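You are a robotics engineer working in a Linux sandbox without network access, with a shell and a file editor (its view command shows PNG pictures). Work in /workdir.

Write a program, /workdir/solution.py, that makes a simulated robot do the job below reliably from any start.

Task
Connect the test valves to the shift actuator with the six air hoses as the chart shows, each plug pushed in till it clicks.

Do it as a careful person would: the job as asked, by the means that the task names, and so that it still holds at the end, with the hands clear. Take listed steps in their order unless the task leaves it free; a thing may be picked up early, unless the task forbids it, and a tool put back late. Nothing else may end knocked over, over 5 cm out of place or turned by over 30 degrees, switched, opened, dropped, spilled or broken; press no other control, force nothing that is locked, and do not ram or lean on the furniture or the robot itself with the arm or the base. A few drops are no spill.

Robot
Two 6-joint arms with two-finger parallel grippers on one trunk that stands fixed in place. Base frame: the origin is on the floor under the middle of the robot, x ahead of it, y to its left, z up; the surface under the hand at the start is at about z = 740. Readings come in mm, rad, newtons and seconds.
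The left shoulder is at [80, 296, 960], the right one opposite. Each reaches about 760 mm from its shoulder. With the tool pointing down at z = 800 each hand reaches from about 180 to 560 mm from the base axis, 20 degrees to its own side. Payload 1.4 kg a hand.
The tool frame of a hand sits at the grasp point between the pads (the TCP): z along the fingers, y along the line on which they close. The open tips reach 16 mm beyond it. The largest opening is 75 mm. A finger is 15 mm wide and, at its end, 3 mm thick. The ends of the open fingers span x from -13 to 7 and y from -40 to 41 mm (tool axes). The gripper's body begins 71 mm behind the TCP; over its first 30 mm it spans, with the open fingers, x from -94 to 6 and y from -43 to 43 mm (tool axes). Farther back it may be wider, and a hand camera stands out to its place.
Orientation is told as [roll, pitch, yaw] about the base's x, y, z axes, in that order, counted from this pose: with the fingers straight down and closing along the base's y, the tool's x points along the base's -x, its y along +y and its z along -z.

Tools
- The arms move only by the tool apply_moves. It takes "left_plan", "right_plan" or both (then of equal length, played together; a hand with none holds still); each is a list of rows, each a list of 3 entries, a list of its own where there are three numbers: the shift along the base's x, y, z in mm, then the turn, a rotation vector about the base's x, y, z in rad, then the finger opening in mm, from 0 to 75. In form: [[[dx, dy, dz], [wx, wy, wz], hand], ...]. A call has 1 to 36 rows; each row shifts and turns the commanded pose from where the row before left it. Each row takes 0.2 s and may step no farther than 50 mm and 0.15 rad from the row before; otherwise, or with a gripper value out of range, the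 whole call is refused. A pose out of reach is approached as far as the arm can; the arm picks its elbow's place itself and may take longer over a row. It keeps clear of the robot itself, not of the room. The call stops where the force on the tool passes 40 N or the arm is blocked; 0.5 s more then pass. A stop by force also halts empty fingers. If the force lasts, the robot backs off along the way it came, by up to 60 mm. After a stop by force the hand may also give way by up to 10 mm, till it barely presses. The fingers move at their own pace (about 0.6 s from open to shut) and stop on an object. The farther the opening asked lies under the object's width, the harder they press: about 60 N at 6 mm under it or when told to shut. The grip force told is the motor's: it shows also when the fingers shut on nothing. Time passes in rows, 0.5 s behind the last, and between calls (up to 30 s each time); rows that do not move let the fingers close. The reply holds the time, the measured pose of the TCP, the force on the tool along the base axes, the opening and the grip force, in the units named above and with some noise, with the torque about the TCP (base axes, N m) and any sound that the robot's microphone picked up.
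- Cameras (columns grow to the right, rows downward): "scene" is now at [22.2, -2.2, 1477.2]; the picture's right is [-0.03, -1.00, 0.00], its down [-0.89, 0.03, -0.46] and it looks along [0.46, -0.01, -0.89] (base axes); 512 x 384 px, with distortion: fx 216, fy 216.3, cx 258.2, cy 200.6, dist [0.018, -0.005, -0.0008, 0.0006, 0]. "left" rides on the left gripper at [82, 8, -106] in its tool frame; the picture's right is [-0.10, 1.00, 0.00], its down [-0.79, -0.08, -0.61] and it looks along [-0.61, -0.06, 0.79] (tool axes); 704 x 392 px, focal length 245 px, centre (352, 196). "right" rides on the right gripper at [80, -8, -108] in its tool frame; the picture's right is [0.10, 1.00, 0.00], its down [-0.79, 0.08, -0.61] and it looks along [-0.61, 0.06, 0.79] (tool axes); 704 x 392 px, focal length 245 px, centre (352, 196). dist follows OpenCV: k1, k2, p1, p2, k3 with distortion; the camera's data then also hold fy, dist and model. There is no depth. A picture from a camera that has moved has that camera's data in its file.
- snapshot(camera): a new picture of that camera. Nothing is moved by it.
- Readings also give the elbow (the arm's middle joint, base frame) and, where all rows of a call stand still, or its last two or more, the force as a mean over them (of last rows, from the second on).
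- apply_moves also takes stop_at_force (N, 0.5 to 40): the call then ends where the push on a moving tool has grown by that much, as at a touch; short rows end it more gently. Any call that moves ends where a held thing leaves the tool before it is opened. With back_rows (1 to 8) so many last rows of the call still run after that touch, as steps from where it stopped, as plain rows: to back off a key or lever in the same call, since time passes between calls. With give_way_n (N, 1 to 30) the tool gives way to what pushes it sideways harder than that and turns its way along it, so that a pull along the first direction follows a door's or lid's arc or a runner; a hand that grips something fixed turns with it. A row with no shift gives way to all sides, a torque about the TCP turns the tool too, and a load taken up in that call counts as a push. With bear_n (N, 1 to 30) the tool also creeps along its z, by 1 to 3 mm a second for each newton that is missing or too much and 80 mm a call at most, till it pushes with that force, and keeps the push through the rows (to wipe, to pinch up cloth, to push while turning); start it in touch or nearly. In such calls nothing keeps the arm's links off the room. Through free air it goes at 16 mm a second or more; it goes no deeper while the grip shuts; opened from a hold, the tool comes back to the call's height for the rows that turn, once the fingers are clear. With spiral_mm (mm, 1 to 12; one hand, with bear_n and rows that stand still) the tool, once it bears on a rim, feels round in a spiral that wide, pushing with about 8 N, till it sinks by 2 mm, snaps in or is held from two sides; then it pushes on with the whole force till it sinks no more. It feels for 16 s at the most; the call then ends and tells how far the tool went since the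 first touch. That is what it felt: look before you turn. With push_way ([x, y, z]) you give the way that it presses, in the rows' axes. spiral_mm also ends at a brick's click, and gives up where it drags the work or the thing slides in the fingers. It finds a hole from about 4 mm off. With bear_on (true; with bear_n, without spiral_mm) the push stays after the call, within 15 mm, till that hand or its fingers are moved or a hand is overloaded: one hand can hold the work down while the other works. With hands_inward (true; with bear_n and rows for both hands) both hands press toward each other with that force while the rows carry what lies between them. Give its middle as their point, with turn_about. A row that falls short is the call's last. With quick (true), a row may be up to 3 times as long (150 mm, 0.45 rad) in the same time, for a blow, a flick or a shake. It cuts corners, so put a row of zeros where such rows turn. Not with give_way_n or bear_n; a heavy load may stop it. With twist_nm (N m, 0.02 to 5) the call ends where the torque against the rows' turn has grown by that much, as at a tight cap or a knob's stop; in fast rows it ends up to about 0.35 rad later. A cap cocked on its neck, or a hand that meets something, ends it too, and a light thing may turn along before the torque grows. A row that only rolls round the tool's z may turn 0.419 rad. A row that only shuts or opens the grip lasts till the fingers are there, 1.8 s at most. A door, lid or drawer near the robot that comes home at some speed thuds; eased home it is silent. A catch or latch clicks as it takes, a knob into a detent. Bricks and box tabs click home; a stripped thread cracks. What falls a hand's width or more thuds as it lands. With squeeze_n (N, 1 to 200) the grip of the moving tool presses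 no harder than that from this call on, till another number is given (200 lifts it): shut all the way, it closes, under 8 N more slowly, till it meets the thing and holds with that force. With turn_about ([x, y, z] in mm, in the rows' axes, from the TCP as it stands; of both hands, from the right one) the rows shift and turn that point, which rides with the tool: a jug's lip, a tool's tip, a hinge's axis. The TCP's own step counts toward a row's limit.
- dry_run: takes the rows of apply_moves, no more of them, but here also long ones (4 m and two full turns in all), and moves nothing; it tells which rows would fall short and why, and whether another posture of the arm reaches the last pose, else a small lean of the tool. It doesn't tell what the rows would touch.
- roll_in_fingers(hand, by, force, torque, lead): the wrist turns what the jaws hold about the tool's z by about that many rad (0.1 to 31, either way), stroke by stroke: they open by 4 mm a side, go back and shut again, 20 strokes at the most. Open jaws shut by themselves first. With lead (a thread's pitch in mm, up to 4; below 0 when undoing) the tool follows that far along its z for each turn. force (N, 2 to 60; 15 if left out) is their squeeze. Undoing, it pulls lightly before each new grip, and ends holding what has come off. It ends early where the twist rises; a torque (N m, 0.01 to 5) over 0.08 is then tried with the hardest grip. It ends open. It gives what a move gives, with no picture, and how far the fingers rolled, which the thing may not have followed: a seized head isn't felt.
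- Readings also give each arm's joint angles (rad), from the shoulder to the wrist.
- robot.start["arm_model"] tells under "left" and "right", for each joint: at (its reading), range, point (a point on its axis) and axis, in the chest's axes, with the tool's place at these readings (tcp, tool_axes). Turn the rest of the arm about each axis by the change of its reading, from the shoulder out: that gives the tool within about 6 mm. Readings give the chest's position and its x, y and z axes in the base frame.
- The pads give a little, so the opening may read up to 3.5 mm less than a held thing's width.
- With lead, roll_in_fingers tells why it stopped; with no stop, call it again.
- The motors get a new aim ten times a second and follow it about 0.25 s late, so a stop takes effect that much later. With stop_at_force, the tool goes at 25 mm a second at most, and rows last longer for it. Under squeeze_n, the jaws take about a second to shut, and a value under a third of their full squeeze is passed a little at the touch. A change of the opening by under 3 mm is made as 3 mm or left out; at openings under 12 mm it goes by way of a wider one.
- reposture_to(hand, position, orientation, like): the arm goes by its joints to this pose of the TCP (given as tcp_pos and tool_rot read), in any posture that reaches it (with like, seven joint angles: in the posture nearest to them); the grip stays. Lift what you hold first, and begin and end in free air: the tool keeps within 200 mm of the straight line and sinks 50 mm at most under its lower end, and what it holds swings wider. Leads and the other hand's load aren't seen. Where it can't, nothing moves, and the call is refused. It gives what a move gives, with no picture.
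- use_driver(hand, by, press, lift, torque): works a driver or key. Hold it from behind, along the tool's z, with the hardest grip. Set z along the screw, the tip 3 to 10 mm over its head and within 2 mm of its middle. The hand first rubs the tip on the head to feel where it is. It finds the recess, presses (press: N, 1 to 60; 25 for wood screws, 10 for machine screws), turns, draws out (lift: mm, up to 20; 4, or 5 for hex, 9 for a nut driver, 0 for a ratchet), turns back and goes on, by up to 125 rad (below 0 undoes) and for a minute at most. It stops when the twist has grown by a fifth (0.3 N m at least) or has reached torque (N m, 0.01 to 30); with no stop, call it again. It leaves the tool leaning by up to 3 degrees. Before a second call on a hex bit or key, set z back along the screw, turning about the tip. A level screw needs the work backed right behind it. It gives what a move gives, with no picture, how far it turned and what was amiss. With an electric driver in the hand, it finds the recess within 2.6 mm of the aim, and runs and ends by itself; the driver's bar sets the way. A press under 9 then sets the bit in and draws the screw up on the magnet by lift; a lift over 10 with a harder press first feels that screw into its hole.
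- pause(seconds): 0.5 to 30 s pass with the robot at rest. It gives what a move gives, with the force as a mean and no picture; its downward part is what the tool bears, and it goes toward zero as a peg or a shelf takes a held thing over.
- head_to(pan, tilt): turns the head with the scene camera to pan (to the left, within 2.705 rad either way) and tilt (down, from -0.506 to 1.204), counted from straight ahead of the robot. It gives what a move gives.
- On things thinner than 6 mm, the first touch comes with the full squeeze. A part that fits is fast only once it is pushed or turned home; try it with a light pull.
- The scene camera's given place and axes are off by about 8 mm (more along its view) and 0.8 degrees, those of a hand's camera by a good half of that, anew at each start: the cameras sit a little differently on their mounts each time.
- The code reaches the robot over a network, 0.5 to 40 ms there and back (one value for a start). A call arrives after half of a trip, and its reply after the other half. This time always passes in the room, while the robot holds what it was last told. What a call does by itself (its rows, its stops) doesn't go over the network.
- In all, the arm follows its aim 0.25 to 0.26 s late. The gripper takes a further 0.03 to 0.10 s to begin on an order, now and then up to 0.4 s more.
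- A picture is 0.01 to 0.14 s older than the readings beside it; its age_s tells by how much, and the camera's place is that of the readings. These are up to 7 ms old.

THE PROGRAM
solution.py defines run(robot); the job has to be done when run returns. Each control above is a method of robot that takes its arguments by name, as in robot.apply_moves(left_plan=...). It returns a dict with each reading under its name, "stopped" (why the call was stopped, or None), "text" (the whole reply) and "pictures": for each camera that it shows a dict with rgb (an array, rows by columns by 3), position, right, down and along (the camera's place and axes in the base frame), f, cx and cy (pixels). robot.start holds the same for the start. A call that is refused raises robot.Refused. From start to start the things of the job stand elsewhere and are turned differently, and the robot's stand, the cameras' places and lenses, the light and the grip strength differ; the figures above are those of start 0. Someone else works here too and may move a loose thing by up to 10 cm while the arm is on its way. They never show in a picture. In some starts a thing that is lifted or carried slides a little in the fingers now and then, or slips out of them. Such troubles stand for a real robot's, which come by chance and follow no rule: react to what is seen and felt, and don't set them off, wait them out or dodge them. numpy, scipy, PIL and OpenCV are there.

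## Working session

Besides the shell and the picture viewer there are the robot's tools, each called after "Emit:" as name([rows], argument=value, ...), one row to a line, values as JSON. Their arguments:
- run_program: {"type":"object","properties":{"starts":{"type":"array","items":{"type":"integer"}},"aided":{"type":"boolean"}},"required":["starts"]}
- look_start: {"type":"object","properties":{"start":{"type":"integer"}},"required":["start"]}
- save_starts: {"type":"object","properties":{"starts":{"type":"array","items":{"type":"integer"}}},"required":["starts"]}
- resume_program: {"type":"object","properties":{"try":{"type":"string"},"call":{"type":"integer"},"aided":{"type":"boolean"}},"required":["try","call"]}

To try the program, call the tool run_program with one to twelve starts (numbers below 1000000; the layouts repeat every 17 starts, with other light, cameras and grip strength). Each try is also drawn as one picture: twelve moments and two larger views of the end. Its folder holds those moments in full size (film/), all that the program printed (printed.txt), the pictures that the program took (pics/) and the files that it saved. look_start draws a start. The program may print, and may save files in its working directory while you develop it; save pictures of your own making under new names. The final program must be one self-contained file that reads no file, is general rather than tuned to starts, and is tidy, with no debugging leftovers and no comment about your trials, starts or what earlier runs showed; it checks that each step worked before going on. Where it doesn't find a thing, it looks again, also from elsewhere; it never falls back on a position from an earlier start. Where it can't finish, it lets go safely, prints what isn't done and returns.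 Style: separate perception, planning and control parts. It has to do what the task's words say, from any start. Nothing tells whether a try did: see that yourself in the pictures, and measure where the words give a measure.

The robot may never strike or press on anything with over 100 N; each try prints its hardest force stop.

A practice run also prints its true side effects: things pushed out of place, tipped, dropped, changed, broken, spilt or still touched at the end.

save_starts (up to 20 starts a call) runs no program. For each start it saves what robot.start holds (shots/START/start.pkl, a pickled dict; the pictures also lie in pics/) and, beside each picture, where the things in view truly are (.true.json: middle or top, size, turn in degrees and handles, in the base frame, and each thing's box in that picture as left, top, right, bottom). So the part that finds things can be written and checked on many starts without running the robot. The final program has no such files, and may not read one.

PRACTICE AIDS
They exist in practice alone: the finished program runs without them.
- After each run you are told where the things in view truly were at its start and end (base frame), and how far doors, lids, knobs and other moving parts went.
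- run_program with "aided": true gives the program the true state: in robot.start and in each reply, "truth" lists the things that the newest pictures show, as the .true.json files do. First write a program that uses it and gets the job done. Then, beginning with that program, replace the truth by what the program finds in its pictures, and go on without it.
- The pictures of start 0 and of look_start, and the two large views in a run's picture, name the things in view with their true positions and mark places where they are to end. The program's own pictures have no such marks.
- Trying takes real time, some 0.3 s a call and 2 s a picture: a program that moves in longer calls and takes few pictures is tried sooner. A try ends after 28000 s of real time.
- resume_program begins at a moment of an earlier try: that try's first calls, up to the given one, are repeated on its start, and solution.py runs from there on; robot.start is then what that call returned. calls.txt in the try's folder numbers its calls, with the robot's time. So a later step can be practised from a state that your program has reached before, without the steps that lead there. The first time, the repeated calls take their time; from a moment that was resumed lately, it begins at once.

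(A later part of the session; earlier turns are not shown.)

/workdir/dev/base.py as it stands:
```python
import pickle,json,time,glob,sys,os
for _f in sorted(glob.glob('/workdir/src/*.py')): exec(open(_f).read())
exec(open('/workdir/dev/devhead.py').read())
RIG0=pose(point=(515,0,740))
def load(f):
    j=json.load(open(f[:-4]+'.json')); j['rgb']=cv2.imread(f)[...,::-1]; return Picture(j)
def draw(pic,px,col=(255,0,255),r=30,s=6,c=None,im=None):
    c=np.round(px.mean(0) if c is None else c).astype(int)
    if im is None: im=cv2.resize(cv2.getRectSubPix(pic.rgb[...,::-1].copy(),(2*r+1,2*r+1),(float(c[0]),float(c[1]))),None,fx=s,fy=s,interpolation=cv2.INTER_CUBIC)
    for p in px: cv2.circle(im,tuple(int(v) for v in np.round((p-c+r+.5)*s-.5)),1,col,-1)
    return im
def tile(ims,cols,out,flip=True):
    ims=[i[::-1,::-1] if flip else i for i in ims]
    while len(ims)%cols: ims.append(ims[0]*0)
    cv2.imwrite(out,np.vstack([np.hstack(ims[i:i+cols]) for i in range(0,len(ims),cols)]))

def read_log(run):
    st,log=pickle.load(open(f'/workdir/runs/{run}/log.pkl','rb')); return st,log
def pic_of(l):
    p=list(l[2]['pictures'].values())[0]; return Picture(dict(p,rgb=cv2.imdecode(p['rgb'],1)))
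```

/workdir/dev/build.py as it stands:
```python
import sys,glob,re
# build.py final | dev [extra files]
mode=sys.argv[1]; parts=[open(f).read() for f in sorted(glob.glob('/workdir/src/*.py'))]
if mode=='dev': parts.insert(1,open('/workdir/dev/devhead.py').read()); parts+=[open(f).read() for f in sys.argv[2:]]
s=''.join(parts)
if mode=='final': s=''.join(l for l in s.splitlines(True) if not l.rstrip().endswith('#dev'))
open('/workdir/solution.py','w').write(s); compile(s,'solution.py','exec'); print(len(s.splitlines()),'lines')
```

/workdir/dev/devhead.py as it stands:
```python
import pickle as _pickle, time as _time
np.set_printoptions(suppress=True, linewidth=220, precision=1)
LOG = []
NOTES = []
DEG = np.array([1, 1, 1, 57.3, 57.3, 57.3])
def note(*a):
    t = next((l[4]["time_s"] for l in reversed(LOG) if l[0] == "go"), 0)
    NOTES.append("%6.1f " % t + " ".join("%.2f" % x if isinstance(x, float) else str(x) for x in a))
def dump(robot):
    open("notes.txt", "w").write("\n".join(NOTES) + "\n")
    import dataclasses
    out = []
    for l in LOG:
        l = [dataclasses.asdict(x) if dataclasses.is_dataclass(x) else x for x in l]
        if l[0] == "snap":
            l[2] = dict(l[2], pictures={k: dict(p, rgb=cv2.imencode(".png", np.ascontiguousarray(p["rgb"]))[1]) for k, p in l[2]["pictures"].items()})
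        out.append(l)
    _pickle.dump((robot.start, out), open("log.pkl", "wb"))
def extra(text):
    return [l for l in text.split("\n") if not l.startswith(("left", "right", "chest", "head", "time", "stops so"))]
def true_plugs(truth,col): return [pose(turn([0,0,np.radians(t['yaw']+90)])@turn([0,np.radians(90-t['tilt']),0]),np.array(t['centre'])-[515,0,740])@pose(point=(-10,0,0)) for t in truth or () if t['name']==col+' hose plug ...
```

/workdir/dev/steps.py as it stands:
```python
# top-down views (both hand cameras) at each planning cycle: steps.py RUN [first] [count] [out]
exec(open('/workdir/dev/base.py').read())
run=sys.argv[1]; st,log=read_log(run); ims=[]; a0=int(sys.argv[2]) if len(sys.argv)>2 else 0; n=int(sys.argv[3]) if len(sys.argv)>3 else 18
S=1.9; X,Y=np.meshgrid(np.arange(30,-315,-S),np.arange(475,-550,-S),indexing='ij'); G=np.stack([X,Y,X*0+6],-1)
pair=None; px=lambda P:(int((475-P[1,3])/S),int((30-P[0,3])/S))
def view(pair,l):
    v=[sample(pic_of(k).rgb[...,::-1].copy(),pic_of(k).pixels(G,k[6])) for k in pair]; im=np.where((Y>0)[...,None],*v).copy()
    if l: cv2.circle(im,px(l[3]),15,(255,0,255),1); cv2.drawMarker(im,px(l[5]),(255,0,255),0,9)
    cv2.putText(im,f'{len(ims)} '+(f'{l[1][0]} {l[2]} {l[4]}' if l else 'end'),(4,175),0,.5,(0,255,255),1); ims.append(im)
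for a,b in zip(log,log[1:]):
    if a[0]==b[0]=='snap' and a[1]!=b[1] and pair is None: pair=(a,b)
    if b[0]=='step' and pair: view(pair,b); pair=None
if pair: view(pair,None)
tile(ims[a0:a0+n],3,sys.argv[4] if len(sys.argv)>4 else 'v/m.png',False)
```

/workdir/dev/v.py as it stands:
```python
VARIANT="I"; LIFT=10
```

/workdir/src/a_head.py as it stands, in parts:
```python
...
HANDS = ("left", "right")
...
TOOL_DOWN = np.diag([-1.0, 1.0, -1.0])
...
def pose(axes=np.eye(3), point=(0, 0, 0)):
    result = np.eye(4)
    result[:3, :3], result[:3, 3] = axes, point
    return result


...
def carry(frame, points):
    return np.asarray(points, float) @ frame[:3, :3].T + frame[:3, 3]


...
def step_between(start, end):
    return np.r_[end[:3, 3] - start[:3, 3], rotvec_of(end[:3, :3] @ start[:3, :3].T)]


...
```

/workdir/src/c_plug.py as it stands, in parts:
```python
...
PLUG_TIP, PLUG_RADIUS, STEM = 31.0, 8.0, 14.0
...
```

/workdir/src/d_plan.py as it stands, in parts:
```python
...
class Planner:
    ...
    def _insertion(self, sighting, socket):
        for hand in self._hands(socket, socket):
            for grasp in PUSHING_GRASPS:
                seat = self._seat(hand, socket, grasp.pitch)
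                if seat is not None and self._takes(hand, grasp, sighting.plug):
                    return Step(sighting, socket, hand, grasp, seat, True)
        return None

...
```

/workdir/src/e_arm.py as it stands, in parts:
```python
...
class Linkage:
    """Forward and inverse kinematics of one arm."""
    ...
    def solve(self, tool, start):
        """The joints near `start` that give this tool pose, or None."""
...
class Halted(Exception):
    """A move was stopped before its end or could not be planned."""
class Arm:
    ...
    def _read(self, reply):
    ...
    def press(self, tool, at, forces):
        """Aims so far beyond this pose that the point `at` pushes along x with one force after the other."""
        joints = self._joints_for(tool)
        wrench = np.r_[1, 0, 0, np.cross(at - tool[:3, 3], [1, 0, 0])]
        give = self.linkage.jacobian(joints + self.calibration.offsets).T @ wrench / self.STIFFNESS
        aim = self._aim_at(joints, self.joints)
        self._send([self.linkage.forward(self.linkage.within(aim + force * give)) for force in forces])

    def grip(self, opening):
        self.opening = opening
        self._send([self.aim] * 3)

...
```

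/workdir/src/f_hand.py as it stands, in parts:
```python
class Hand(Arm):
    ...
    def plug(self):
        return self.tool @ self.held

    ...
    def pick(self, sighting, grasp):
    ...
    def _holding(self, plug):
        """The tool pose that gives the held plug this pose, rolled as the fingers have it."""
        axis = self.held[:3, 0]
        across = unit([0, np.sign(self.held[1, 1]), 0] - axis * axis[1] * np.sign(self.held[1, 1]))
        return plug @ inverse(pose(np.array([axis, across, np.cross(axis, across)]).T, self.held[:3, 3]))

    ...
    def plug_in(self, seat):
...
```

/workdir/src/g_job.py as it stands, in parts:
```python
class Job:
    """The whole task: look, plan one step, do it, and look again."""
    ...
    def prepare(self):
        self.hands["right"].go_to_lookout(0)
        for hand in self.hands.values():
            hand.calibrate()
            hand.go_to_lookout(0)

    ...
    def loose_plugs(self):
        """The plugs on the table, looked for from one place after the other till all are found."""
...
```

```bash
cd /workdir && for r in 023 024; do grep -h "TROUBLE" runs/${r}_start0/notes.txt | cut -c1-100; done; python dev/steps.py 023_start0 0 18 v/m.png;  python dev/steps.py 024_start0 0 18 v/n.png
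```

```text
 318.7 TROUBLE a pose is out of reach
 334.7 TROUBLE the plug is no longer where it was
 398.6 TROUBLE something is in the fingers' way
 297.2 TROUBLE a pose is out of reach
```

View /workdir/v/m.png

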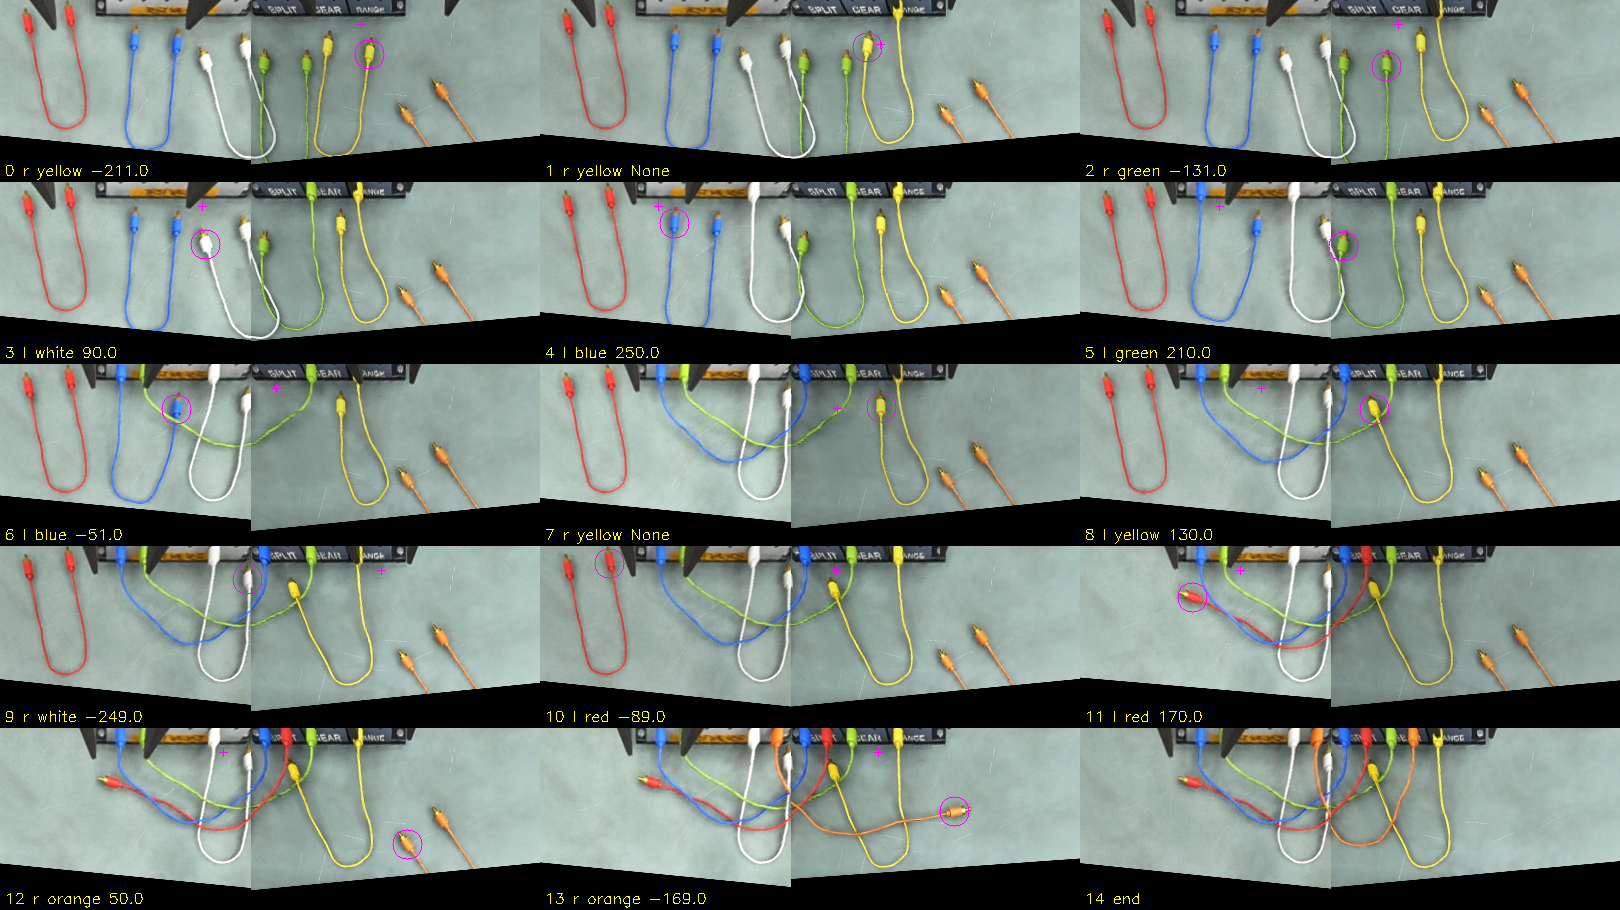

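View /workdir/v/n.png

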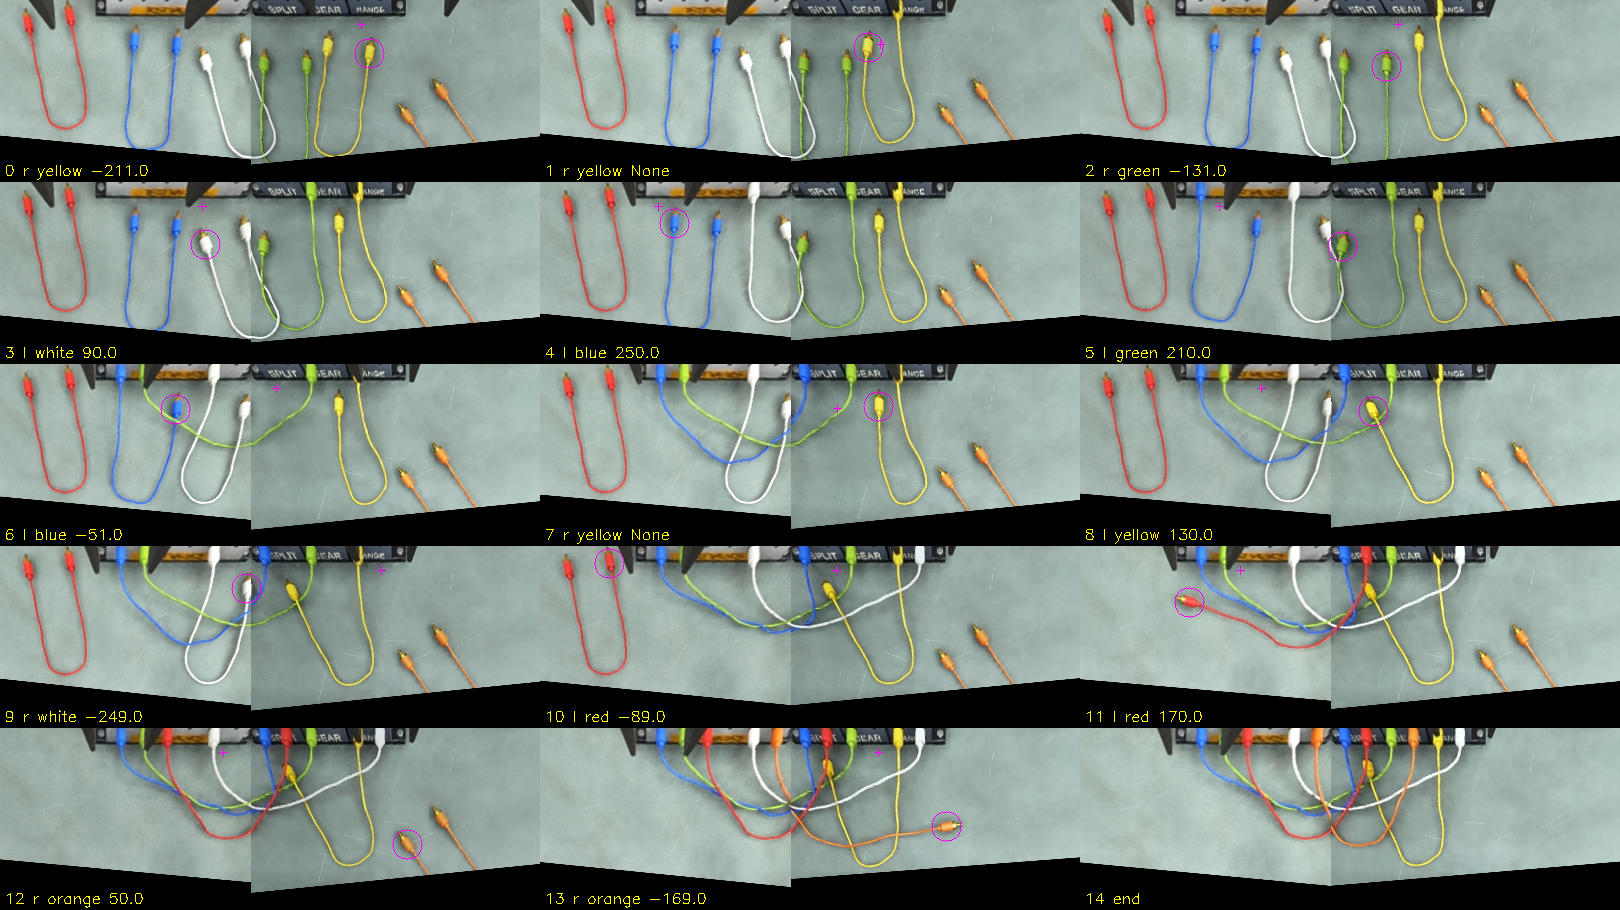

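```bash
cd /workdir && cat > dev/ins.py <<'E'
# per insertion: touches, pushes, outcome; prints only those that were not right at once (or all with -a)
import sys,glob,re
n=good=0
for f in sorted(sum((glob.glob(f'/workdir/runs/{p}*/notes.txt') for p in sys.argv[1:] if p!='-a'),[])):
    for blk in open(f).read().split(' STEP ')[1:]:
        L=blk.split('\n'); head=L[0]; t=[l for l in L if ' touch ' in l]; p=[l for l in L if ' pushed ' in l]; tr=[l[15:60] for l in L if 'TROUBLE' in l and 'no reach' not in l]
        if ' None ' in head and not tr: continue
        n+=1; ok=len(t)==1 and len(p)==1 and not tr; good+=ok
        if not ok or '-a' in sys.argv: print(f.split('/')[-2][:3],f.split('/')[-2][9:],L[1][:6],re.sub(r'\s+',' ',head)[:75],'| touch',len(t),'push',len(p),tr)
print(good,'of',n,'at once')
E
python dev/ins.py 020 021 022 023 024
```

```text
020 0  135.5 right white [-88.4 84.9] None [-215. 80.5] (0.55, 0, False) | touch 0 push 0 ['a pose is out of reach']
020 0  210.6 left blue [-213. 218.7] 250.00 [-17. 250.] (0.55, 0, False) | touch 2 push 1 []
020 0  344.3 right white [-193.6 26. ] -249.00 [ -17. -249.] (0.3, 0, False) | touch 4 push 12 []
020 5  199.9 left green [-78.8 -33.6] 210.00 [-17. 210.] (0.55, 0, False) | touch 2 push 1 []
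020 5  287.0 left yellow [ -97.4 -155.7] 130.00 [-17. 130.] (0.55, 0, False) | touch 0 push 0 ['a pose is out of reach']
020 5  310.1 left blue [-181. 172.2] -51.00 [-17. -51.] (0.3, 0.25, False) | touch 0 push 0 ['the fingers did not close on the plug alone']
020 5  338.0 left yellow [ -97. -155.5] 130.00 [-17. 130.] (0.55, 0, False) | touch 0 push 0 ['a pose is out of reach']
020 5  360.1 left blue [-181.7 169.4] -51.00 [-17. -51.] (0.55, 0.25, False) | touch 9 push 24 ['the plug did not go in']
020 5  626.8 right orange [ -82.9 -354.6] None [-215. -350.5] (0.55, 0, False) | touch 0 push 0 ['the plug is no longer where it was']
020 5  811.2 right orange [-108.8 -279.7] None [-215. -283.5] (0.55, 0, False) | touch 0 push 0 ['the plug is no longer where it was']
020 5  846.8 right yellow [ -97.3 -155.4] 130.00 [-17. 130.] (0.55, 0, False) | touch 2 push 2 []
020 5  970.1 right orange [-109. -279.6] 50.00 [-17. 50.] (0.55, 0, False) | touch 0 push 0 ['the plug is no longer where it was']
020 9  269.9 right green [-130.1 -10.8] None [-215. -59.5] (0.55, 0, False) | touch 0 push 0 ["something is in the fingers' way"]
020 9  350.8 right green [-129.9 -9.9] None [-215. -59.5] (0.55, 0, False) | touch 0 push 0 ["something is in the fingers' way"]
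020 9  597.4 left white [-236.6 10.4] None [-215. 18.5] (0.55, 0, False) | touch 0 push 0 ['the plug is no longer where it was']
021 0  114.5 right green [-75.3 -28.3] -131.00 [ -17. -131.] (0.55, 0, False) | touch 2 push 1 []
021 0  195.1 right white [-55. 9.4] -249.00 [ -17. -249.] (0.55, 0, False) | touch 1 push 3 []
021 0  306.6 left red [ -2.7 343.2] 170.00 [-17. 170.] (0.55, 0, False) | touch 1 push 2 []
021 0  386.7 right orange [-184.8 -304.6] -169.00 [ -17. -169.] (0.55, 0, False) | touch 9 push 0 ['the plug did not go in']
021 0  497.0 right orange [-141.6 -336.2] 50.00 [-17. 50.] (0.55, 0, False) | touch 0 push 0 ["something is in the fingers' way"]
022 0  301.3 right green [ -51.1 -350. ] -131.00 [ -17. -131.] (0.55, 0, False) | touch 6 push 4 []
022 0  398.9 right yellow [ -32.7 -493. ] -211.00 [ -17. -211.] (0.55, 0, False) | touch 1 push 2 []
022 0  442.1 left red [ -2.9 343.4] -89.00 [-17. -89.] (0.55, 0, False) | touch 1 push 2 []
022 0  571.2 right orange [-128.1 -309.1] -169.00 [ -17. -169.] (0.55, 0, False) | touch 2 push 6 []
023 0   90.0 right green [ -95.7 -107.2] -131.00 [ -17. -131.] (0.55, 0, False) | touch 2 push 1 []
023 0  164.8 left blue [-49.4 220.2] 250.00 [-17. 250.] (0.55, 0, False) | touch 3 push 1 []
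023 0  318.7 left yellow [-55.7 -84.5] 130.00 [-17. 130.] (0.55, 0, False) | touch 0 push 0 ['a pose is out of reach']
023 0  334.7 right white [-34.3 5.2] -249.00 [ -17. -249.] (0.55, 0, False) | touch 0 push 0 ['the plug is no longer where it was']
023 0  392.3 left red [-68.3 260.4] 170.00 [-17. 170.] (0.55, 0, False) | touch 0 push 0 ["something is in the fingers' way"]
024 0   29.8 right yellow [ -71.9 -227.8] -211.00 [ -17. -211.] (0.55, 0, False) | touch 3 push 1 []
024 0  297.2 left yellow [-59.8 -81.8] 130.00 [-17. 130.] (0.55, 0, False) | touch 0 push 0 ['a pose is out of reach']
024 0  312.6 right white [-51.3 6.3] -249.00 [ -17. -249.] (0.55, 0, False) | touch 3 push 1 []
024 0  369.9 left red [ -3. 343.3] -89.00 [-17. -89.] (0.55, 0, False) | touch 1 push 2 []
024 0  410.3 left red [-76.9 266.1] 170.00 [-17. 170.] (0.55, 0, False) | touch 1 push 2 []
37 of 71 at once
```

```bash
cd /workdir && seg(){ awk -v a=$2 -v b=$3 '$1>=a && $1<=b' runs/$1/notes.txt | grep -v " look \| loose " | cut -c1-190 | sed 's/  */ /g'; }; echo W; seg 021_start0 186 228; echo; echo Y; seg 024_start0 36 62; echo; echo O; seg 022_start0 565 615
```

```text
W
 195.1 hover 0.89 cover 0.00 [ 1.8 5.4 2.1 0.4 -0.1 -0.1] [ 2.5 6.4 1.5 0.1 -0. -0.6]
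 198.1 near 0.95 [-1. 0.3 -4.5 0. -0. -0.4] [ 1.5 6.7 -2.9 0.1 -0. -1. ] tool [ 5.5 -4.4 -1.4 -1. 0. -0.5]
 200.4 down [ 0.2 -2.1 0.6 0.3 0.2 0.2]
 202.0 width 14.70
 208.0 held 0.92 tip [ -16.3 -240.5 45.3] axis [ 2. -0.6] grip [-8.1 -1. 11.5] [ 5.7 0.8 -2.6 0.3 -0.4 -0. ] F [-1. 0.8 2. ] 14.70 0
 210.5 approach [-1. -1.2 -0.3] [-3. -1.9 4. -0.5 -1.7 -1.4]
 210.5 held 0.92 tip [ -3.3 -248.5 42.2] axis [ 0.3 -0.2] grip [-8.2 -0.9 11.5] [ 5.7 0.3 -1.7 -0.1 0.2 0.3] F [-3.7 0.9 1.1] 14.70 0
 212.7 touch (0, 0) [ 0.3 -0.9 0.6] [ 5.2 -247.8 39.6]
 214.0 held 0.86 tip [ 9.6 -248.6 38.4] axis [-0.2 -0.4] grip [-8.2 -0.9 11.5] [ 5.6 0.3 -1.5 0.1 -0.6 0.8] F [-11.5 0.3 0.2] 14.70 0
 216.5 pushed 0.00 [-2.4 0. 1.1] 0
 216.5 held 0.89 tip [ 14.9 -248.6 38.7] axis [-0.1 0.6] grip [-8.1 -0.9 11.5] [ 4.9 0.5 -1.6 0.2 -0.6 -0.1] F [-2.4 0. 1.1] 14.70 0
 219.2 pushed 0.05 [-1.4 0.5 1.5] 0
 219.2 held 0.84 tip [ 17.5 -248.7 38.2] axis [-0.3 -1.5] grip [-8.1 -0.9 11.5] [ 5.5 0.3 -1.3 0.3 -0.5 0.7] F [-1.4 0.5 1.5] 14.70 0
 222.0 pushed -0.05 [ 0.8 1.1 -0.9] 1
 222.0 held 0.86 tip [ 18.6 -248.6 39.3] axis [-0.2 3.6] grip [-8.2 -0.9 11.5] [ 5.6 0.5 -1.1 0.3 -0.6 -0.1] F [ 0.8 1.1 -0.9] 14.70 1

Y
 36.4 width 14.70
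 38.7 held 0.99 tip [ -17.7 -210.5 47.5] axis [ 0.7 -0.6] grip [-10.2 -0.3 11.9] [-0.7 0.1 0.8 0. 0.6 0.7] F [-3.1 -0.8 1.1] 14.70 0
 41.2 approach [1.9 0.9 1.2] [-0.2 -0.2 -2.9 -3.9 -2.3 3.6]
 41.2 held 0.97 tip [ -5.9 -212.1 40.3] axis [-0.4 -0.3] grip [-10.1 -0.3 11.9] [-0.9 -0. 0.5 -0.3 0.3 0.6] F [-4.1 -0.2 0.9] 14.70 0
 43.6 approach [1.6 0.2 1.2] [ 0.3 0.1 -4.6 0.6 1.9 1.4]
 43.6 held 0.98 tip [ -6. -211.1 40. ] axis [ 0.4 -0.3] grip [-10.2 -0.3 12. ] [-1. -0.2 0.1 -0.1 0.3 0.4] F [-4.1 -1.8 0.5] 14.70 0
 46.0 approach [-0.6 0.3 -0.6] [ 2. 1.5 -0.4 1.6 2.1 -2.8]
 46.0 held 1.00 tip [ -3.6 -211.6 42.4] axis [-0.3 0. ] grip [-10.2 -0.3 11.8] [-0.6 0.4 0.6 0.2 1. 0.7] F [-5.1 0.6 1.3] 14.70 0
 48.0 touch (0, 0) [-0.1 -1. -0.5] [ 1.1 -211.4 39.3]
 49.3 held 0.99 tip [ 1.2 -211.2 39.2] axis [ 0.6 -1.9] grip [-10.2 -0.3 11.9] [-0.8 0.5 1.1 -0.2 0.9 0.6] F [-16.3 -0.5 4.9] 14.70 0
 51.9 approach [-0.5 1.9 0.3] [ 3.7 -2.5 4.1 -4.6 -1.3 3.1]
 51.9 held 1.00 tip [ -1. -213.1 42.1] axis [-0.5 -0. ] grip [-10.2 -0.3 11.8] [ 0. 0. 1.3 -0.1 1. 0.5] F [-3.9 -1.1 0.3] 14.70 0
 54.2 approach [ 1.5 -1.4 -0.3] [-2.9 4.5 -6. 1.8 2.4 0. ]
 54.2 held 0.98 tip [ -5.5 -209.6 41.5] axis [0.2 0.3] grip [-10.2 -0.3 12. ] [-0.5 0.3 0.5 0.1 0.7 0.2] F [-4.5 -0.7 0.8] 14.70 0
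 56.6 approach [-0.2 -0.5 0.2] [-1.8 -1.1 0.9 0.3 -3. -3.3]
 56.6 held 0.99 tip [ -4.2 -210.7 41.5] axis [-0. 0.2] grip [-10.2 -0.4 11.9] [-0.2 0.3 0.5 -0.1 0.8 -0. ] F [-4.1 -0.4 0.1] 14.70 0
 58.6 touch (0, 0) [0.1 0.1 0.4] [ 1.4 -210.9 39.1]
 59.9 held 0.99 tip [ 1.1 -211.2 39.1] axis [ 0.4 -2.1] grip [-10.2 -0.4 12. ] [-0.9 -0.4 1.1 -0. 1.1 0.4] F [-16.9 -0.2 4.8] 14.70 0

O
 571.2 hover 0.86 cover 0.00 [-0.6 -0.2 0.4 -0.1 -0. -1.2] None
 574.1 near 0.95 [-1.1 -0.3 -0.7 0.4 0.1 -0.3] None tool [ 4.1 0.4 3.4 -0.5 -0.7 0.5]
 577.3 down [ 0.2 -0.9 0.5 0.1 -0.2 -0.2]
 578.6 width 14.70
 584.6 held 1.00 tip [ -14.4 -168.8 46.6] axis [ 0.7 -0.2] grip [-10.1 -0.2 14.3] None F [-4.4 -1.5 2.1] 14.70 0
 587.3 approach [ 0.1 0.9 -0.7] [ 3.1 2.8 -0.9 -1.9 3.4 -0.2]
 587.3 held 1.00 tip [ -4.6 -167.9 42.8] axis [ 0.1 -0.2] grip [-10. -0.2 14.3] None F [-4.2 -1.1 0.3] 14.70 0
 589.9 approach [ 0.7 1.2 -0.4] [ 2.2 3.2 -2.9 -2.1 0.3 -0.5]
 589.9 held 1.00 tip [ -4.9 -170.2 41.7] axis [-0.1 -0.1] grip [-10. -0.2 14.4] None F [-4.6 -0.8 0.4] 14.70 0
 592.3 touch (0, 0) [-0.3 0.1 -0.9] [ 4.8 -168.9 39. ]
 593.6 held 1.00 tip [ 10.4 -169. 39.3] axis [ 0. -0.7] grip [-10.1 -0.2 14.3] None F [-12.2 0.3 -0.2] 14.70 0
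 595.9 pushed 0.00 [-1.8 0.5 1.6] 0
 595.9 held 1.00 tip [ 12.6 -169.1 39.3] axis [ 0.2 -0.4] grip [-10.1 -0.2 14.2] None F [-1.8 0.5 1.6] 14.70 0
 598.6 pushed 0.05 [-2.9 -0.9 0.7] 0
 598.6 held 1.00 tip [ 12.5 -169. 39. ] axis [ 0.1 -2.4] grip [-10.1 -0.2 14.3] None F [-2.9 -0.9 0.7] 14.70 0
 601.4 pushed -0.05 [-0.4 -0.7 -0.2] 0
 601.4 held 1.00 tip [ 12.7 -169. 39.5] axis [0.1 2.3] grip [-10.1 -0.2 14.3] None F [-0.4 -0.7 -0.2] 14.70 0
 605.6 approach [-1.8 -0.1 1.4] [ 1.2 -7.2 4.7 4.7 -0.7 -5.1]
 605.6 held 1.00 tip [ -0.8 -169.6 41.6] axis [-0.4 0.6] grip [-10.1 -0.2 14.3] None F [-3.9 -0.5 0.5] 14.70 0
 608.1 approach [-1.6 -0.6 0.3] [ 1. -2.9 1. 7.7 3.2 -0.2]
 608.1 held 1.00 tip [ -2.6 -168.3 41.4] axis [0.2 0.4] grip [-10. -0.1 14.3] None F [-4.1 -0.6 -0.4] 14.70 0
 610.1 touch (0, 0) [ 0.3 -0.4 0.7] [ 4.3 -169.5 40.3]
 611.5 held 1.00 tip [ 10.4 -168.9 39.4] axis [-0. -0.3] grip [-10.1 -0.2 14.3] None F [-10.6 0.4 -0.9] 14.70 0
 613.9 pushed 0.00 [-2.8 -0.6 2.2] 0
 613.9 held 1.00 tip [ 12.8 -169. 39.4] axis [0. 0.] grip [-10.1 -0.2 14.3] None F [-2.8 -0.6 2.2] 14.70 0
```

```bash
cd /workdir && cat > dev/t36.py <<'E'
exec(open('/workdir/dev/base.py').read())
n=0
for run in sys.argv[1:]:
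    st,log=read_log(run); L={h:Linkage(st['arm_model'][h],pose(np.array(st["chest axes"]).T, st["chest position"])) for h in HANDS}
    prev={}
    for l in log:
        if l[0]!='go': continue
        r=l[4]; h=l[1]; rd=pose(Rotation.from_euler("xyz", r[h+"_tool_rot"]).as_matrix()@TOOL_DOWN, r[h+"_tcp_pos"])
        d=step_between(rd,l[2])
        if np.linalg.norm(d[:3])>100:
            q=L[h].solve(l[2],l[3])
            print(run[:3],'%.1f'%r['time_s'],'dt %.1f'%(r['time_s']-prev[h]),h[0],'y %4d'%rd[1,3],'SNAP' if 'snap' in r['text'] else '    ',str(r['stopped'])[11:17],'F',r[h+'_ft_force'],'d',(d*DEG).round().astype(int),'dq',None if q is None else ((q-l[3])*100).round().astype(int))
        prev[h]=r['time_s']
E
python dev/t36.py 024_start0 022_start0 | cut -c1-170 | head -50; grep -m3 -A3 blocked runs/024_start0/calls.txt | cut -c1-400
```

```text
024 72.9 dt 2.2 r y -215 SNAP row 5  F [-2.1, 0.7, 1.6] d [142   3 122   5 -37  -4] dq [ -3  -2 -12 -50   6   0]
024 125.1 dt 2.2 r y -137 SNAP row 5  F [-1.1, -0.6, 1.2] d [133  -1 105   7 -34  -9] dq [ -5  -2  -9 -48  14   0]
024 154.1 dt 2.2 l y   88 SNAP row 5  F [-1.0, -2.1, 1.3] d [131   1 117 -10 -33  11] dq [ -6  -2 -10 -46  17   1]
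024 188.9 dt 2.4 l y  250 SNAP row 6  F [-0.9, -0.5, -0.5] d [132   0 136  -3 -37   3] dq [ -2  -3 -11 -51   3   1]
024 224.8 dt 2.4 l y  210 SNAP row 6  F [-0.3, -0.6, -0.3] d [134  -2 136  -5 -37   4] dq [ -3  -3 -12 -51   6  -1]
024 259.3 dt 1.7 l y  -49 SNAP  F [-25.8, 5.5, 0.0] d [124  15  91  -9 -27  13] dq [ -9  -1  -8 -38  22   0]
024 353.2 dt 2.4 r y -251 SNAP row 6  F [-0.8, 1.6, 0.3] d [141  -1 127   3 -37  -3] dq [ -2  -3 -12 -50   4   0]
024 392.3 dt 2.4 l y  -88      row 6  F [-2.2, 0.3, 1.3] d [136  30 111 -10 -28  16] dq [-11  -5  -4 -40  25   0]
024 394.7 dt 2.4 l y  -88 SNAP row 6  F [1.3, -0.1, 1.7] d [134  29  90  -9 -26  16] dq [-11  -2  -5 -38  23   1]
024 434.6 dt 2.4 l y  169      row 6  F [-0.8, -1.3, 1.6] d [137  -3 131  -8 -36   6] dq [ -4  -2 -12 -51   9  -1]
024 437.2 dt 2.6 l y  169 SNAP row 7  F [-0.8, 0.0, 1.0] d [133  -3 123  -6 -34   6] dq [ -4  -3 -12 -46   9  -1]
024 478.7 dt 2.4 r y   39 SNAP row 6  F [-3.3, -4.1, 0.4] d [137 -23  94   8 -29 -15] dq [-10  -1  -9 -39  24   0]
024 527.2 dt 2.2 r y -174 SNAP row 5  F [-1.1, -0.9, 1.0] d [140   1 121   6 -36  -8] dq [ -4  -2 -12 -49  11   1]
022 163.4 dt 2.5 l y   88 SNAP row 6  F [-1.1, -0.1, 0.7] d [152   2  98  -7 -36  10] dq [ -6  -2  -9 -51  18   1]
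022 209.9 dt 2.4 r y -251 SNAP row 6  F [-1.3, 0.8, 2.5] d [143   1 128   3 -37  -4] dq [ -2  -3 -12 -50   5   1]
022 245.9 dt 2.3 l y  251 SNAP row 5  F [-0.9, 0.4, 2.3] d [134  -1 138  -3 -37   2] dq [ -2  -3 -12 -50   3   0]
022 281.4 dt 2.0 l y  -49 SNAP  F [-28.3, 7.0, 1.7] d [124  16  91 -10 -27  14] dq [ -9  -2  -7 -39  23   1]
022 356.8 dt 2.3 r y -137      row 5  F [-1.2, -0.6, 1.2] d [148   2 112   8 -36  -9] dq [ -6  -1 -11 -51  15   2]
022 359.5 dt 2.7 r y -137      row 7  F [-1.6, -1.7, 2.4] d [144   2 103   7 -34  -7] dq [ -6  -1 -11 -47  12  -1]
022 362.1 dt 2.6 r y -137      row 8  F [-1.1, 0.1, 1.3] d [132   8 125   8 -36  -9] dq [ -4  -6  -7 -50  15   1]
022 377.6 dt 2.3 r y -137 SNAP row 5  F [-1.8, -0.3, 2.0] d [141   4 112   8 -35  -8] dq [ -5  -2 -11 -48  12   0]
022 421.9 dt 2.3 r y -214      row 5  F [-1.6, 0.5, 0.8] d [140  -1 119   4 -35  -5] dq [ -3  -2 -12 -47   8   0]
022 424.6 dt 2.7 r y -214 SNAP row 7  F [-2.3, 0.3, 1.2] d [139   2 116   5 -35  -4] dq [ -3  -3 -12 -46   6   1]
022 466.4 dt 2.5 l y  -89      row 6  F [-1.4, 0.9, 0.5] d [135  34 108  -9 -28  17] dq [-11  -5  -5 -38  27   0]
022 468.8 dt 2.4 l y  -89 SNAP row 6  F [-0.9, -0.3, 1.4] d [131  30  89  -8 -26  15] dq [-11  -3  -6 -36  23  -1]
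022 513.1 dt 2.5 l y  169 SNAP row 6  F [-0.1, -0.6, 0.6] d [133  -2 132  -7 -36   6] dq [ -4  -2 -12 -50  10  -1]
022 553.4 dt 2.4 r y   40 SNAP row 6  F [-3.7, -5.0, -1.3] d [132 -18  86   9 -28 -14] dq [-10  -1  -8 -39  24   2]
022 595.9 dt 2.3 r y -174      row 5  F [-1.8, 0.5, 1.6] d [133   6 115   6 -35  -6] dq [ -3  -3  -8 -50  12   0]
022 598.6 dt 2.7 r y -174      row 7  F [-2.9, -0.9, 0.7] d [140   4 112   6 -34  -6] dq [ -4  -2 -12 -46   9   1]
022 601.4 dt 2.8 r y -174      row 8  F [-0.4, -0.7, -0.2] d [127   7 134   7 -36  -6] dq [ -3  -7  -7 -50  11   0]
022 613.9 dt 2.4 r y -174      row 6  F [-2.8, -0.6, 2.2] d [140   3 120   6 -36  -6] dq [ -4  -2 -11 -49  11  -1]
022 616.6 dt 2.7 r y -174      row 7  F [-2.6, 0.2, 0.8] d [140   3 112   7 -34  -6] dq [ -4  -2 -12 -47   9   1]
022 619.5 dt 2.9 r y -174 SNAP row 8  F [-1.0, -0.6, -1.2] d [124   7 134   7 -35  -6] dq [ -3  -7  -7 -48  11  -1]
```

```bash
cd /workdir && grep -v " look " runs/024_start0/notes.txt | awk '$1>=140 && $1<=156' | cut -c1-80; awk '$2>=145 && $2<=156' runs/024_start0/calls.txt | cut -c1-100 | head; head -3 runs/024_start0/calls.txt | cut -c1-100; ls dev; cat > dev/exp_push.py <<'E'

def run(robot):
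    job = Job(robot)
    try:
        job.prepare()
        loose = job.loose_plugs()
        s = max((s for s in loose if s.colour == "white"), key=lambda s: s.plug[1, 3])
        step = job.planner._insertion(s, 90.0); h = job.hands[step.hand]
        h.let_go = lambda: None
        h.pick(s, step.grasp); h.plug_in(step.target)
        seat = step.target; hole = carry(seat, [PLUG_TIP - STEM, 0, 0]); tool = h._holding(seat)
        def trial(forces, quick=False):
            orig = robot.apply_moves
            try:
                if quick:
                    def send(aims):
                        rows = []
                        for aim in aims:
                            st = step_between(h.aim, aim); rows.append([st[:3].tolist(), st[3:].tolist(), 0.0]); h.aim = aim
                        r = robot.apply_moves(left_plan=rows, quick=True); rd = h._read(r)
                        if r["stopped"]:
                            h.aim = rd; raise Halted(r["stopped"])
                    h._send = send
                h.press(tool, hole, forces); out = "ok"
            except Halted as e: out = str(e)[:60]
            except robot.Refused as e: out = "refused " + str(e)[:80]
            if quick: del h._send
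            print(forces, quick, out, h.force, step_between(h.tool, tool) * DEG)
            if out == "ok": h.press(tool, hole, (8, 4, 0))
        trial((4, 8, 12, 14, 16, 17, 18, 19, 20, 21, 22, 23, 24, 25, 26, 27, 28, 29, 30))
        trial((4, 8, 12, 16, 20, 24, 28, 24, 20, 16, 12))
        trial((4, 8, 12, 16, 18, 18, 18, 18, 18, 18, 18, 18))
        trial((4, 8, 12, 16, 20, 24, 24, 24, 24, 24, 24, 24))
        trial((4, 8, 12, 16, 20, 24, 28))
        trial((4, 8, 12, 16, 20, 24, 25, 24, 25, 24, 25, 24, 25))
        trial((4, 8, 16, 28, 28, 16, 8), True)
        trial((4, 8, 16, 28), True)
        h.grip(28)
    finally:
        dump(robot)
E
echo 'LIFT=10' > dev/v.py; python dev/build.py dev dev/v.py dev/exp_push.py
```

```text
 142.0 down [ 0.4 -2.   0.7  0.3  0.2 -0.4]
 143.3 width 14.70
 146.1 held 0.88 tip [-16.4  88.2  45.8] axis [-0.6 -0.7] grip [-9.3  0.8 12. ] 
 148.6 approach [0.4 0.1 1.1] [-1.6 -3.7  2.3 -2.4 -2.9 -0.5]
 148.6 held 0.91 tip [-4.7 89.6 40.9] axis [ 0. -0.] grip [-9.3  0.9 12. ] [-0.7
 150.5 touch (0, 0) [-0.2  1.  -0.6] [ 1.4 90.  40. ]
 151.9 held 0.93 tip [ 7.9 89.9 40.2] axis [-0.6 -0.6] grip [-9.3  0.9 12. ] [-0
 154.1 pushed 0.00 [-1.  -2.1  1.3] 1
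 154.1 held 0.96 tip [13.6 89.9 40.2] axis [0.1 0.2] grip [-9.3  0.9 12. ] [-0.4
101 146.1 s apply_moves
102 146.1 s snapshot
103 148.6 s apply_moves
104 148.6 s snapshot
105 150.5 s apply_moves
106 151.9 s apply_moves
107 151.9 s snapshot
108 154.1 s apply_moves
109 154.2 s snapshot
110 155.7 s apply_moves
1 2.2 s apply_moves
2 4.4 s apply_moves
3 4.4 s snapshot
avg.npy
ba0.py
base.py
build.py
crop.py
devhead.py
exp_script.py
face0.py
face1.py
face2.py
held.pkl
held.py
held2.pkl
ins.py
kin0.py
kin1.py
kin2.py
mkheld.py
mkheld2.py
mont.py
plan_sim.py
src_015
src_016
stats.py
steps.py
steps_old.py
strip.py
t1.py
t10.py
t11.py
t12.py
t13.py
t14.py
t15.py
t16.py
t17.py
t18.py
t19.py
t2.py
t20.py
t21.py
t22.py
t23.py
t24.py
t25.py
t26.py
t27.py
t28.py
t3.py
t30.py
t31.py
t32.py
t33.py
t34.py
t35.py
t36.py
t4.py
t5.py
t6.py
t7.py
t8.py
t9.py
tips.pkl
trouble.py
util.py
v.py
views.pkl
views2.pkl
x1.py
x1b.py
x2b.py
x2s.py
x3.py
x4.py
x5.py
x6.py
x7.py
1346 lines
```

Emit:
run_program(starts=[0], aided=true)

```text
start 0: the program ran to its end; ended at 74 s after 45 calls; force stops 0; side effects: none; picture: runs/025_start0/film.png
truly, at the start (base frame, mm): blue air hose middle [344.0, 191.0, 743.0]; blue hose plug middle [475.0, 220.0, 748.0], turned -95.0 degrees; blue hose plug middle [468.0, 140.0, 748.0], turned -95.0 degrees; green air hose middle [303.0, -62.0, 744.0]; green hose plug middle [430.0, -28.0, 748.0], turned -95.0 degrees; green hose plug middle [429.0, -108.0, 748.0], turned -92.0 degrees; red air hose middle [388.0, 360.0, 743.0]; red hose plug middle [506.0, 423.0, 748.0], turned -79.0 degrees; red hose plug middle [521.0, 344.0, 748.0], turned -79.0 degrees; yellow air hose middle [332.0, -168.0, 743.0]; yellow hose plug middle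 [464.0, -149.0, 748.0], turned -99.0 degrees; yellow hose plug middle [451.0, -228.0, 748.0], turned -99.0 degrees; white air hose middle [327.0, 12.0, 744.0]; white hose plug middle [435.0, 89.0, 748.0], turned -71.0 degrees; white hose plug middle [460.0, 12.0, 748.0], turned -77.0 degrees; orange air hose middle [251.0, -400.0, 743.0]
truly, at the end (base frame, mm): blue air hose middle [344.0, 191.0, 743.0]; blue hose plug middle [475.0, 220.0, 748.0], turned -95.0 degrees; blue hose plug middle [468.0, 140.0, 748.0], turned -95.0 degrees; green air hose middle [303.0, -57.0, 743.0]; green hose plug middle [430.0, -28.0, 748.0], turned -96.0 degrees; green hose plug middle [429.0, -108.0, 748.0], turned -92.0 degrees; red air hose middle [388.0, 360.0, 743.0]; red hose plug middle [506.0, 423.0, 748.0], turned -79.0 degrees; red hose plug middle [521.0, 344.0, 748.0], turned -79.0 degrees; yellow air hose middle [332.0, -168.0, 743.0]; yellow hose plug middle [464.0, -149.0, 748.0], turned -99.0 degrees; yellow hose plug middle [451.0, -228.0, 748.0], turned -99.0 degrees; white air hose middle [362.0, 39.0, 752.0]; white hose plug middle [508.0, 90.0, 780.0], turned -90.0 degrees; white hose plug middle [461.0, 12.0, 748.0], turned -71.0 degrees; orange air hose middle [251.0, -400.0, 743.0]
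(4, 8, 12, 14, 16, 17, 18, 19, 20, 21, 22, 23, 24, 25, 26, 27, 28, 29, 30) False stopped in row 18 (left hand): the arm was blocked; the comm [-0.2 -1.1  1.1] [-1.7 -0.6 -0.8  0.3  0.5 -0.2]
(4, 8, 12, 16, 20, 24, 28, 24, 20, 16, 12) False ok [-18.9   3.7   1.9] [-3.2 -0.9 -0.5  0.1  0.5 -0.2]
(4, 8, 12, 16, 18, 18, 18, 18, 18, 18, 18, 18) False stopped in row 12 (left hand): the arm was blocked; the comm [ 0.3 -0.1  1.5] [-0.8 -0.2 -0.1  0.   0.1 -0. ]
(4, 8, 12, 16, 20, 24, 24, 24, 24, 24, 24, 24) False stopped in row 12 (left hand): the arm was blocked; the comm [-0.1  0.6  1. ] [-0.8 -0.3 -0.1  0.1  0.2 -0. ]
(4, 8, 12, 16, 20, 24, 28) False stopped in row 7 (left hand): the arm was blocked; the comma [ 0.  -2.1  0.6] [-1.6 -0.2 -1.1  0.3  0.4 -0.2]
(4, 8, 12, 16, 20, 24, 25, 24, 25, 24, 25, 24, 25) False stopped in row 13 (left hand): the arm was blocked; the comm [-0.6 -1.2  1.3] [-1.2 -0.1 -0.7  0.1  0.2 -0.1]
(4, 8, 16, 28, 28, 16, 8) True ok [-9.2  0.2  3.4] [-2.1 -0.4 -0.8  0.1  0.4 -0.3]
(4, 8, 16, 28) True stopped in row 4 (left hand): the arm was blocked; the comma [-0.7 -0.7 -0.7] [-1.8 -0.6 -1.   0.5  0.9 -0.2]
```

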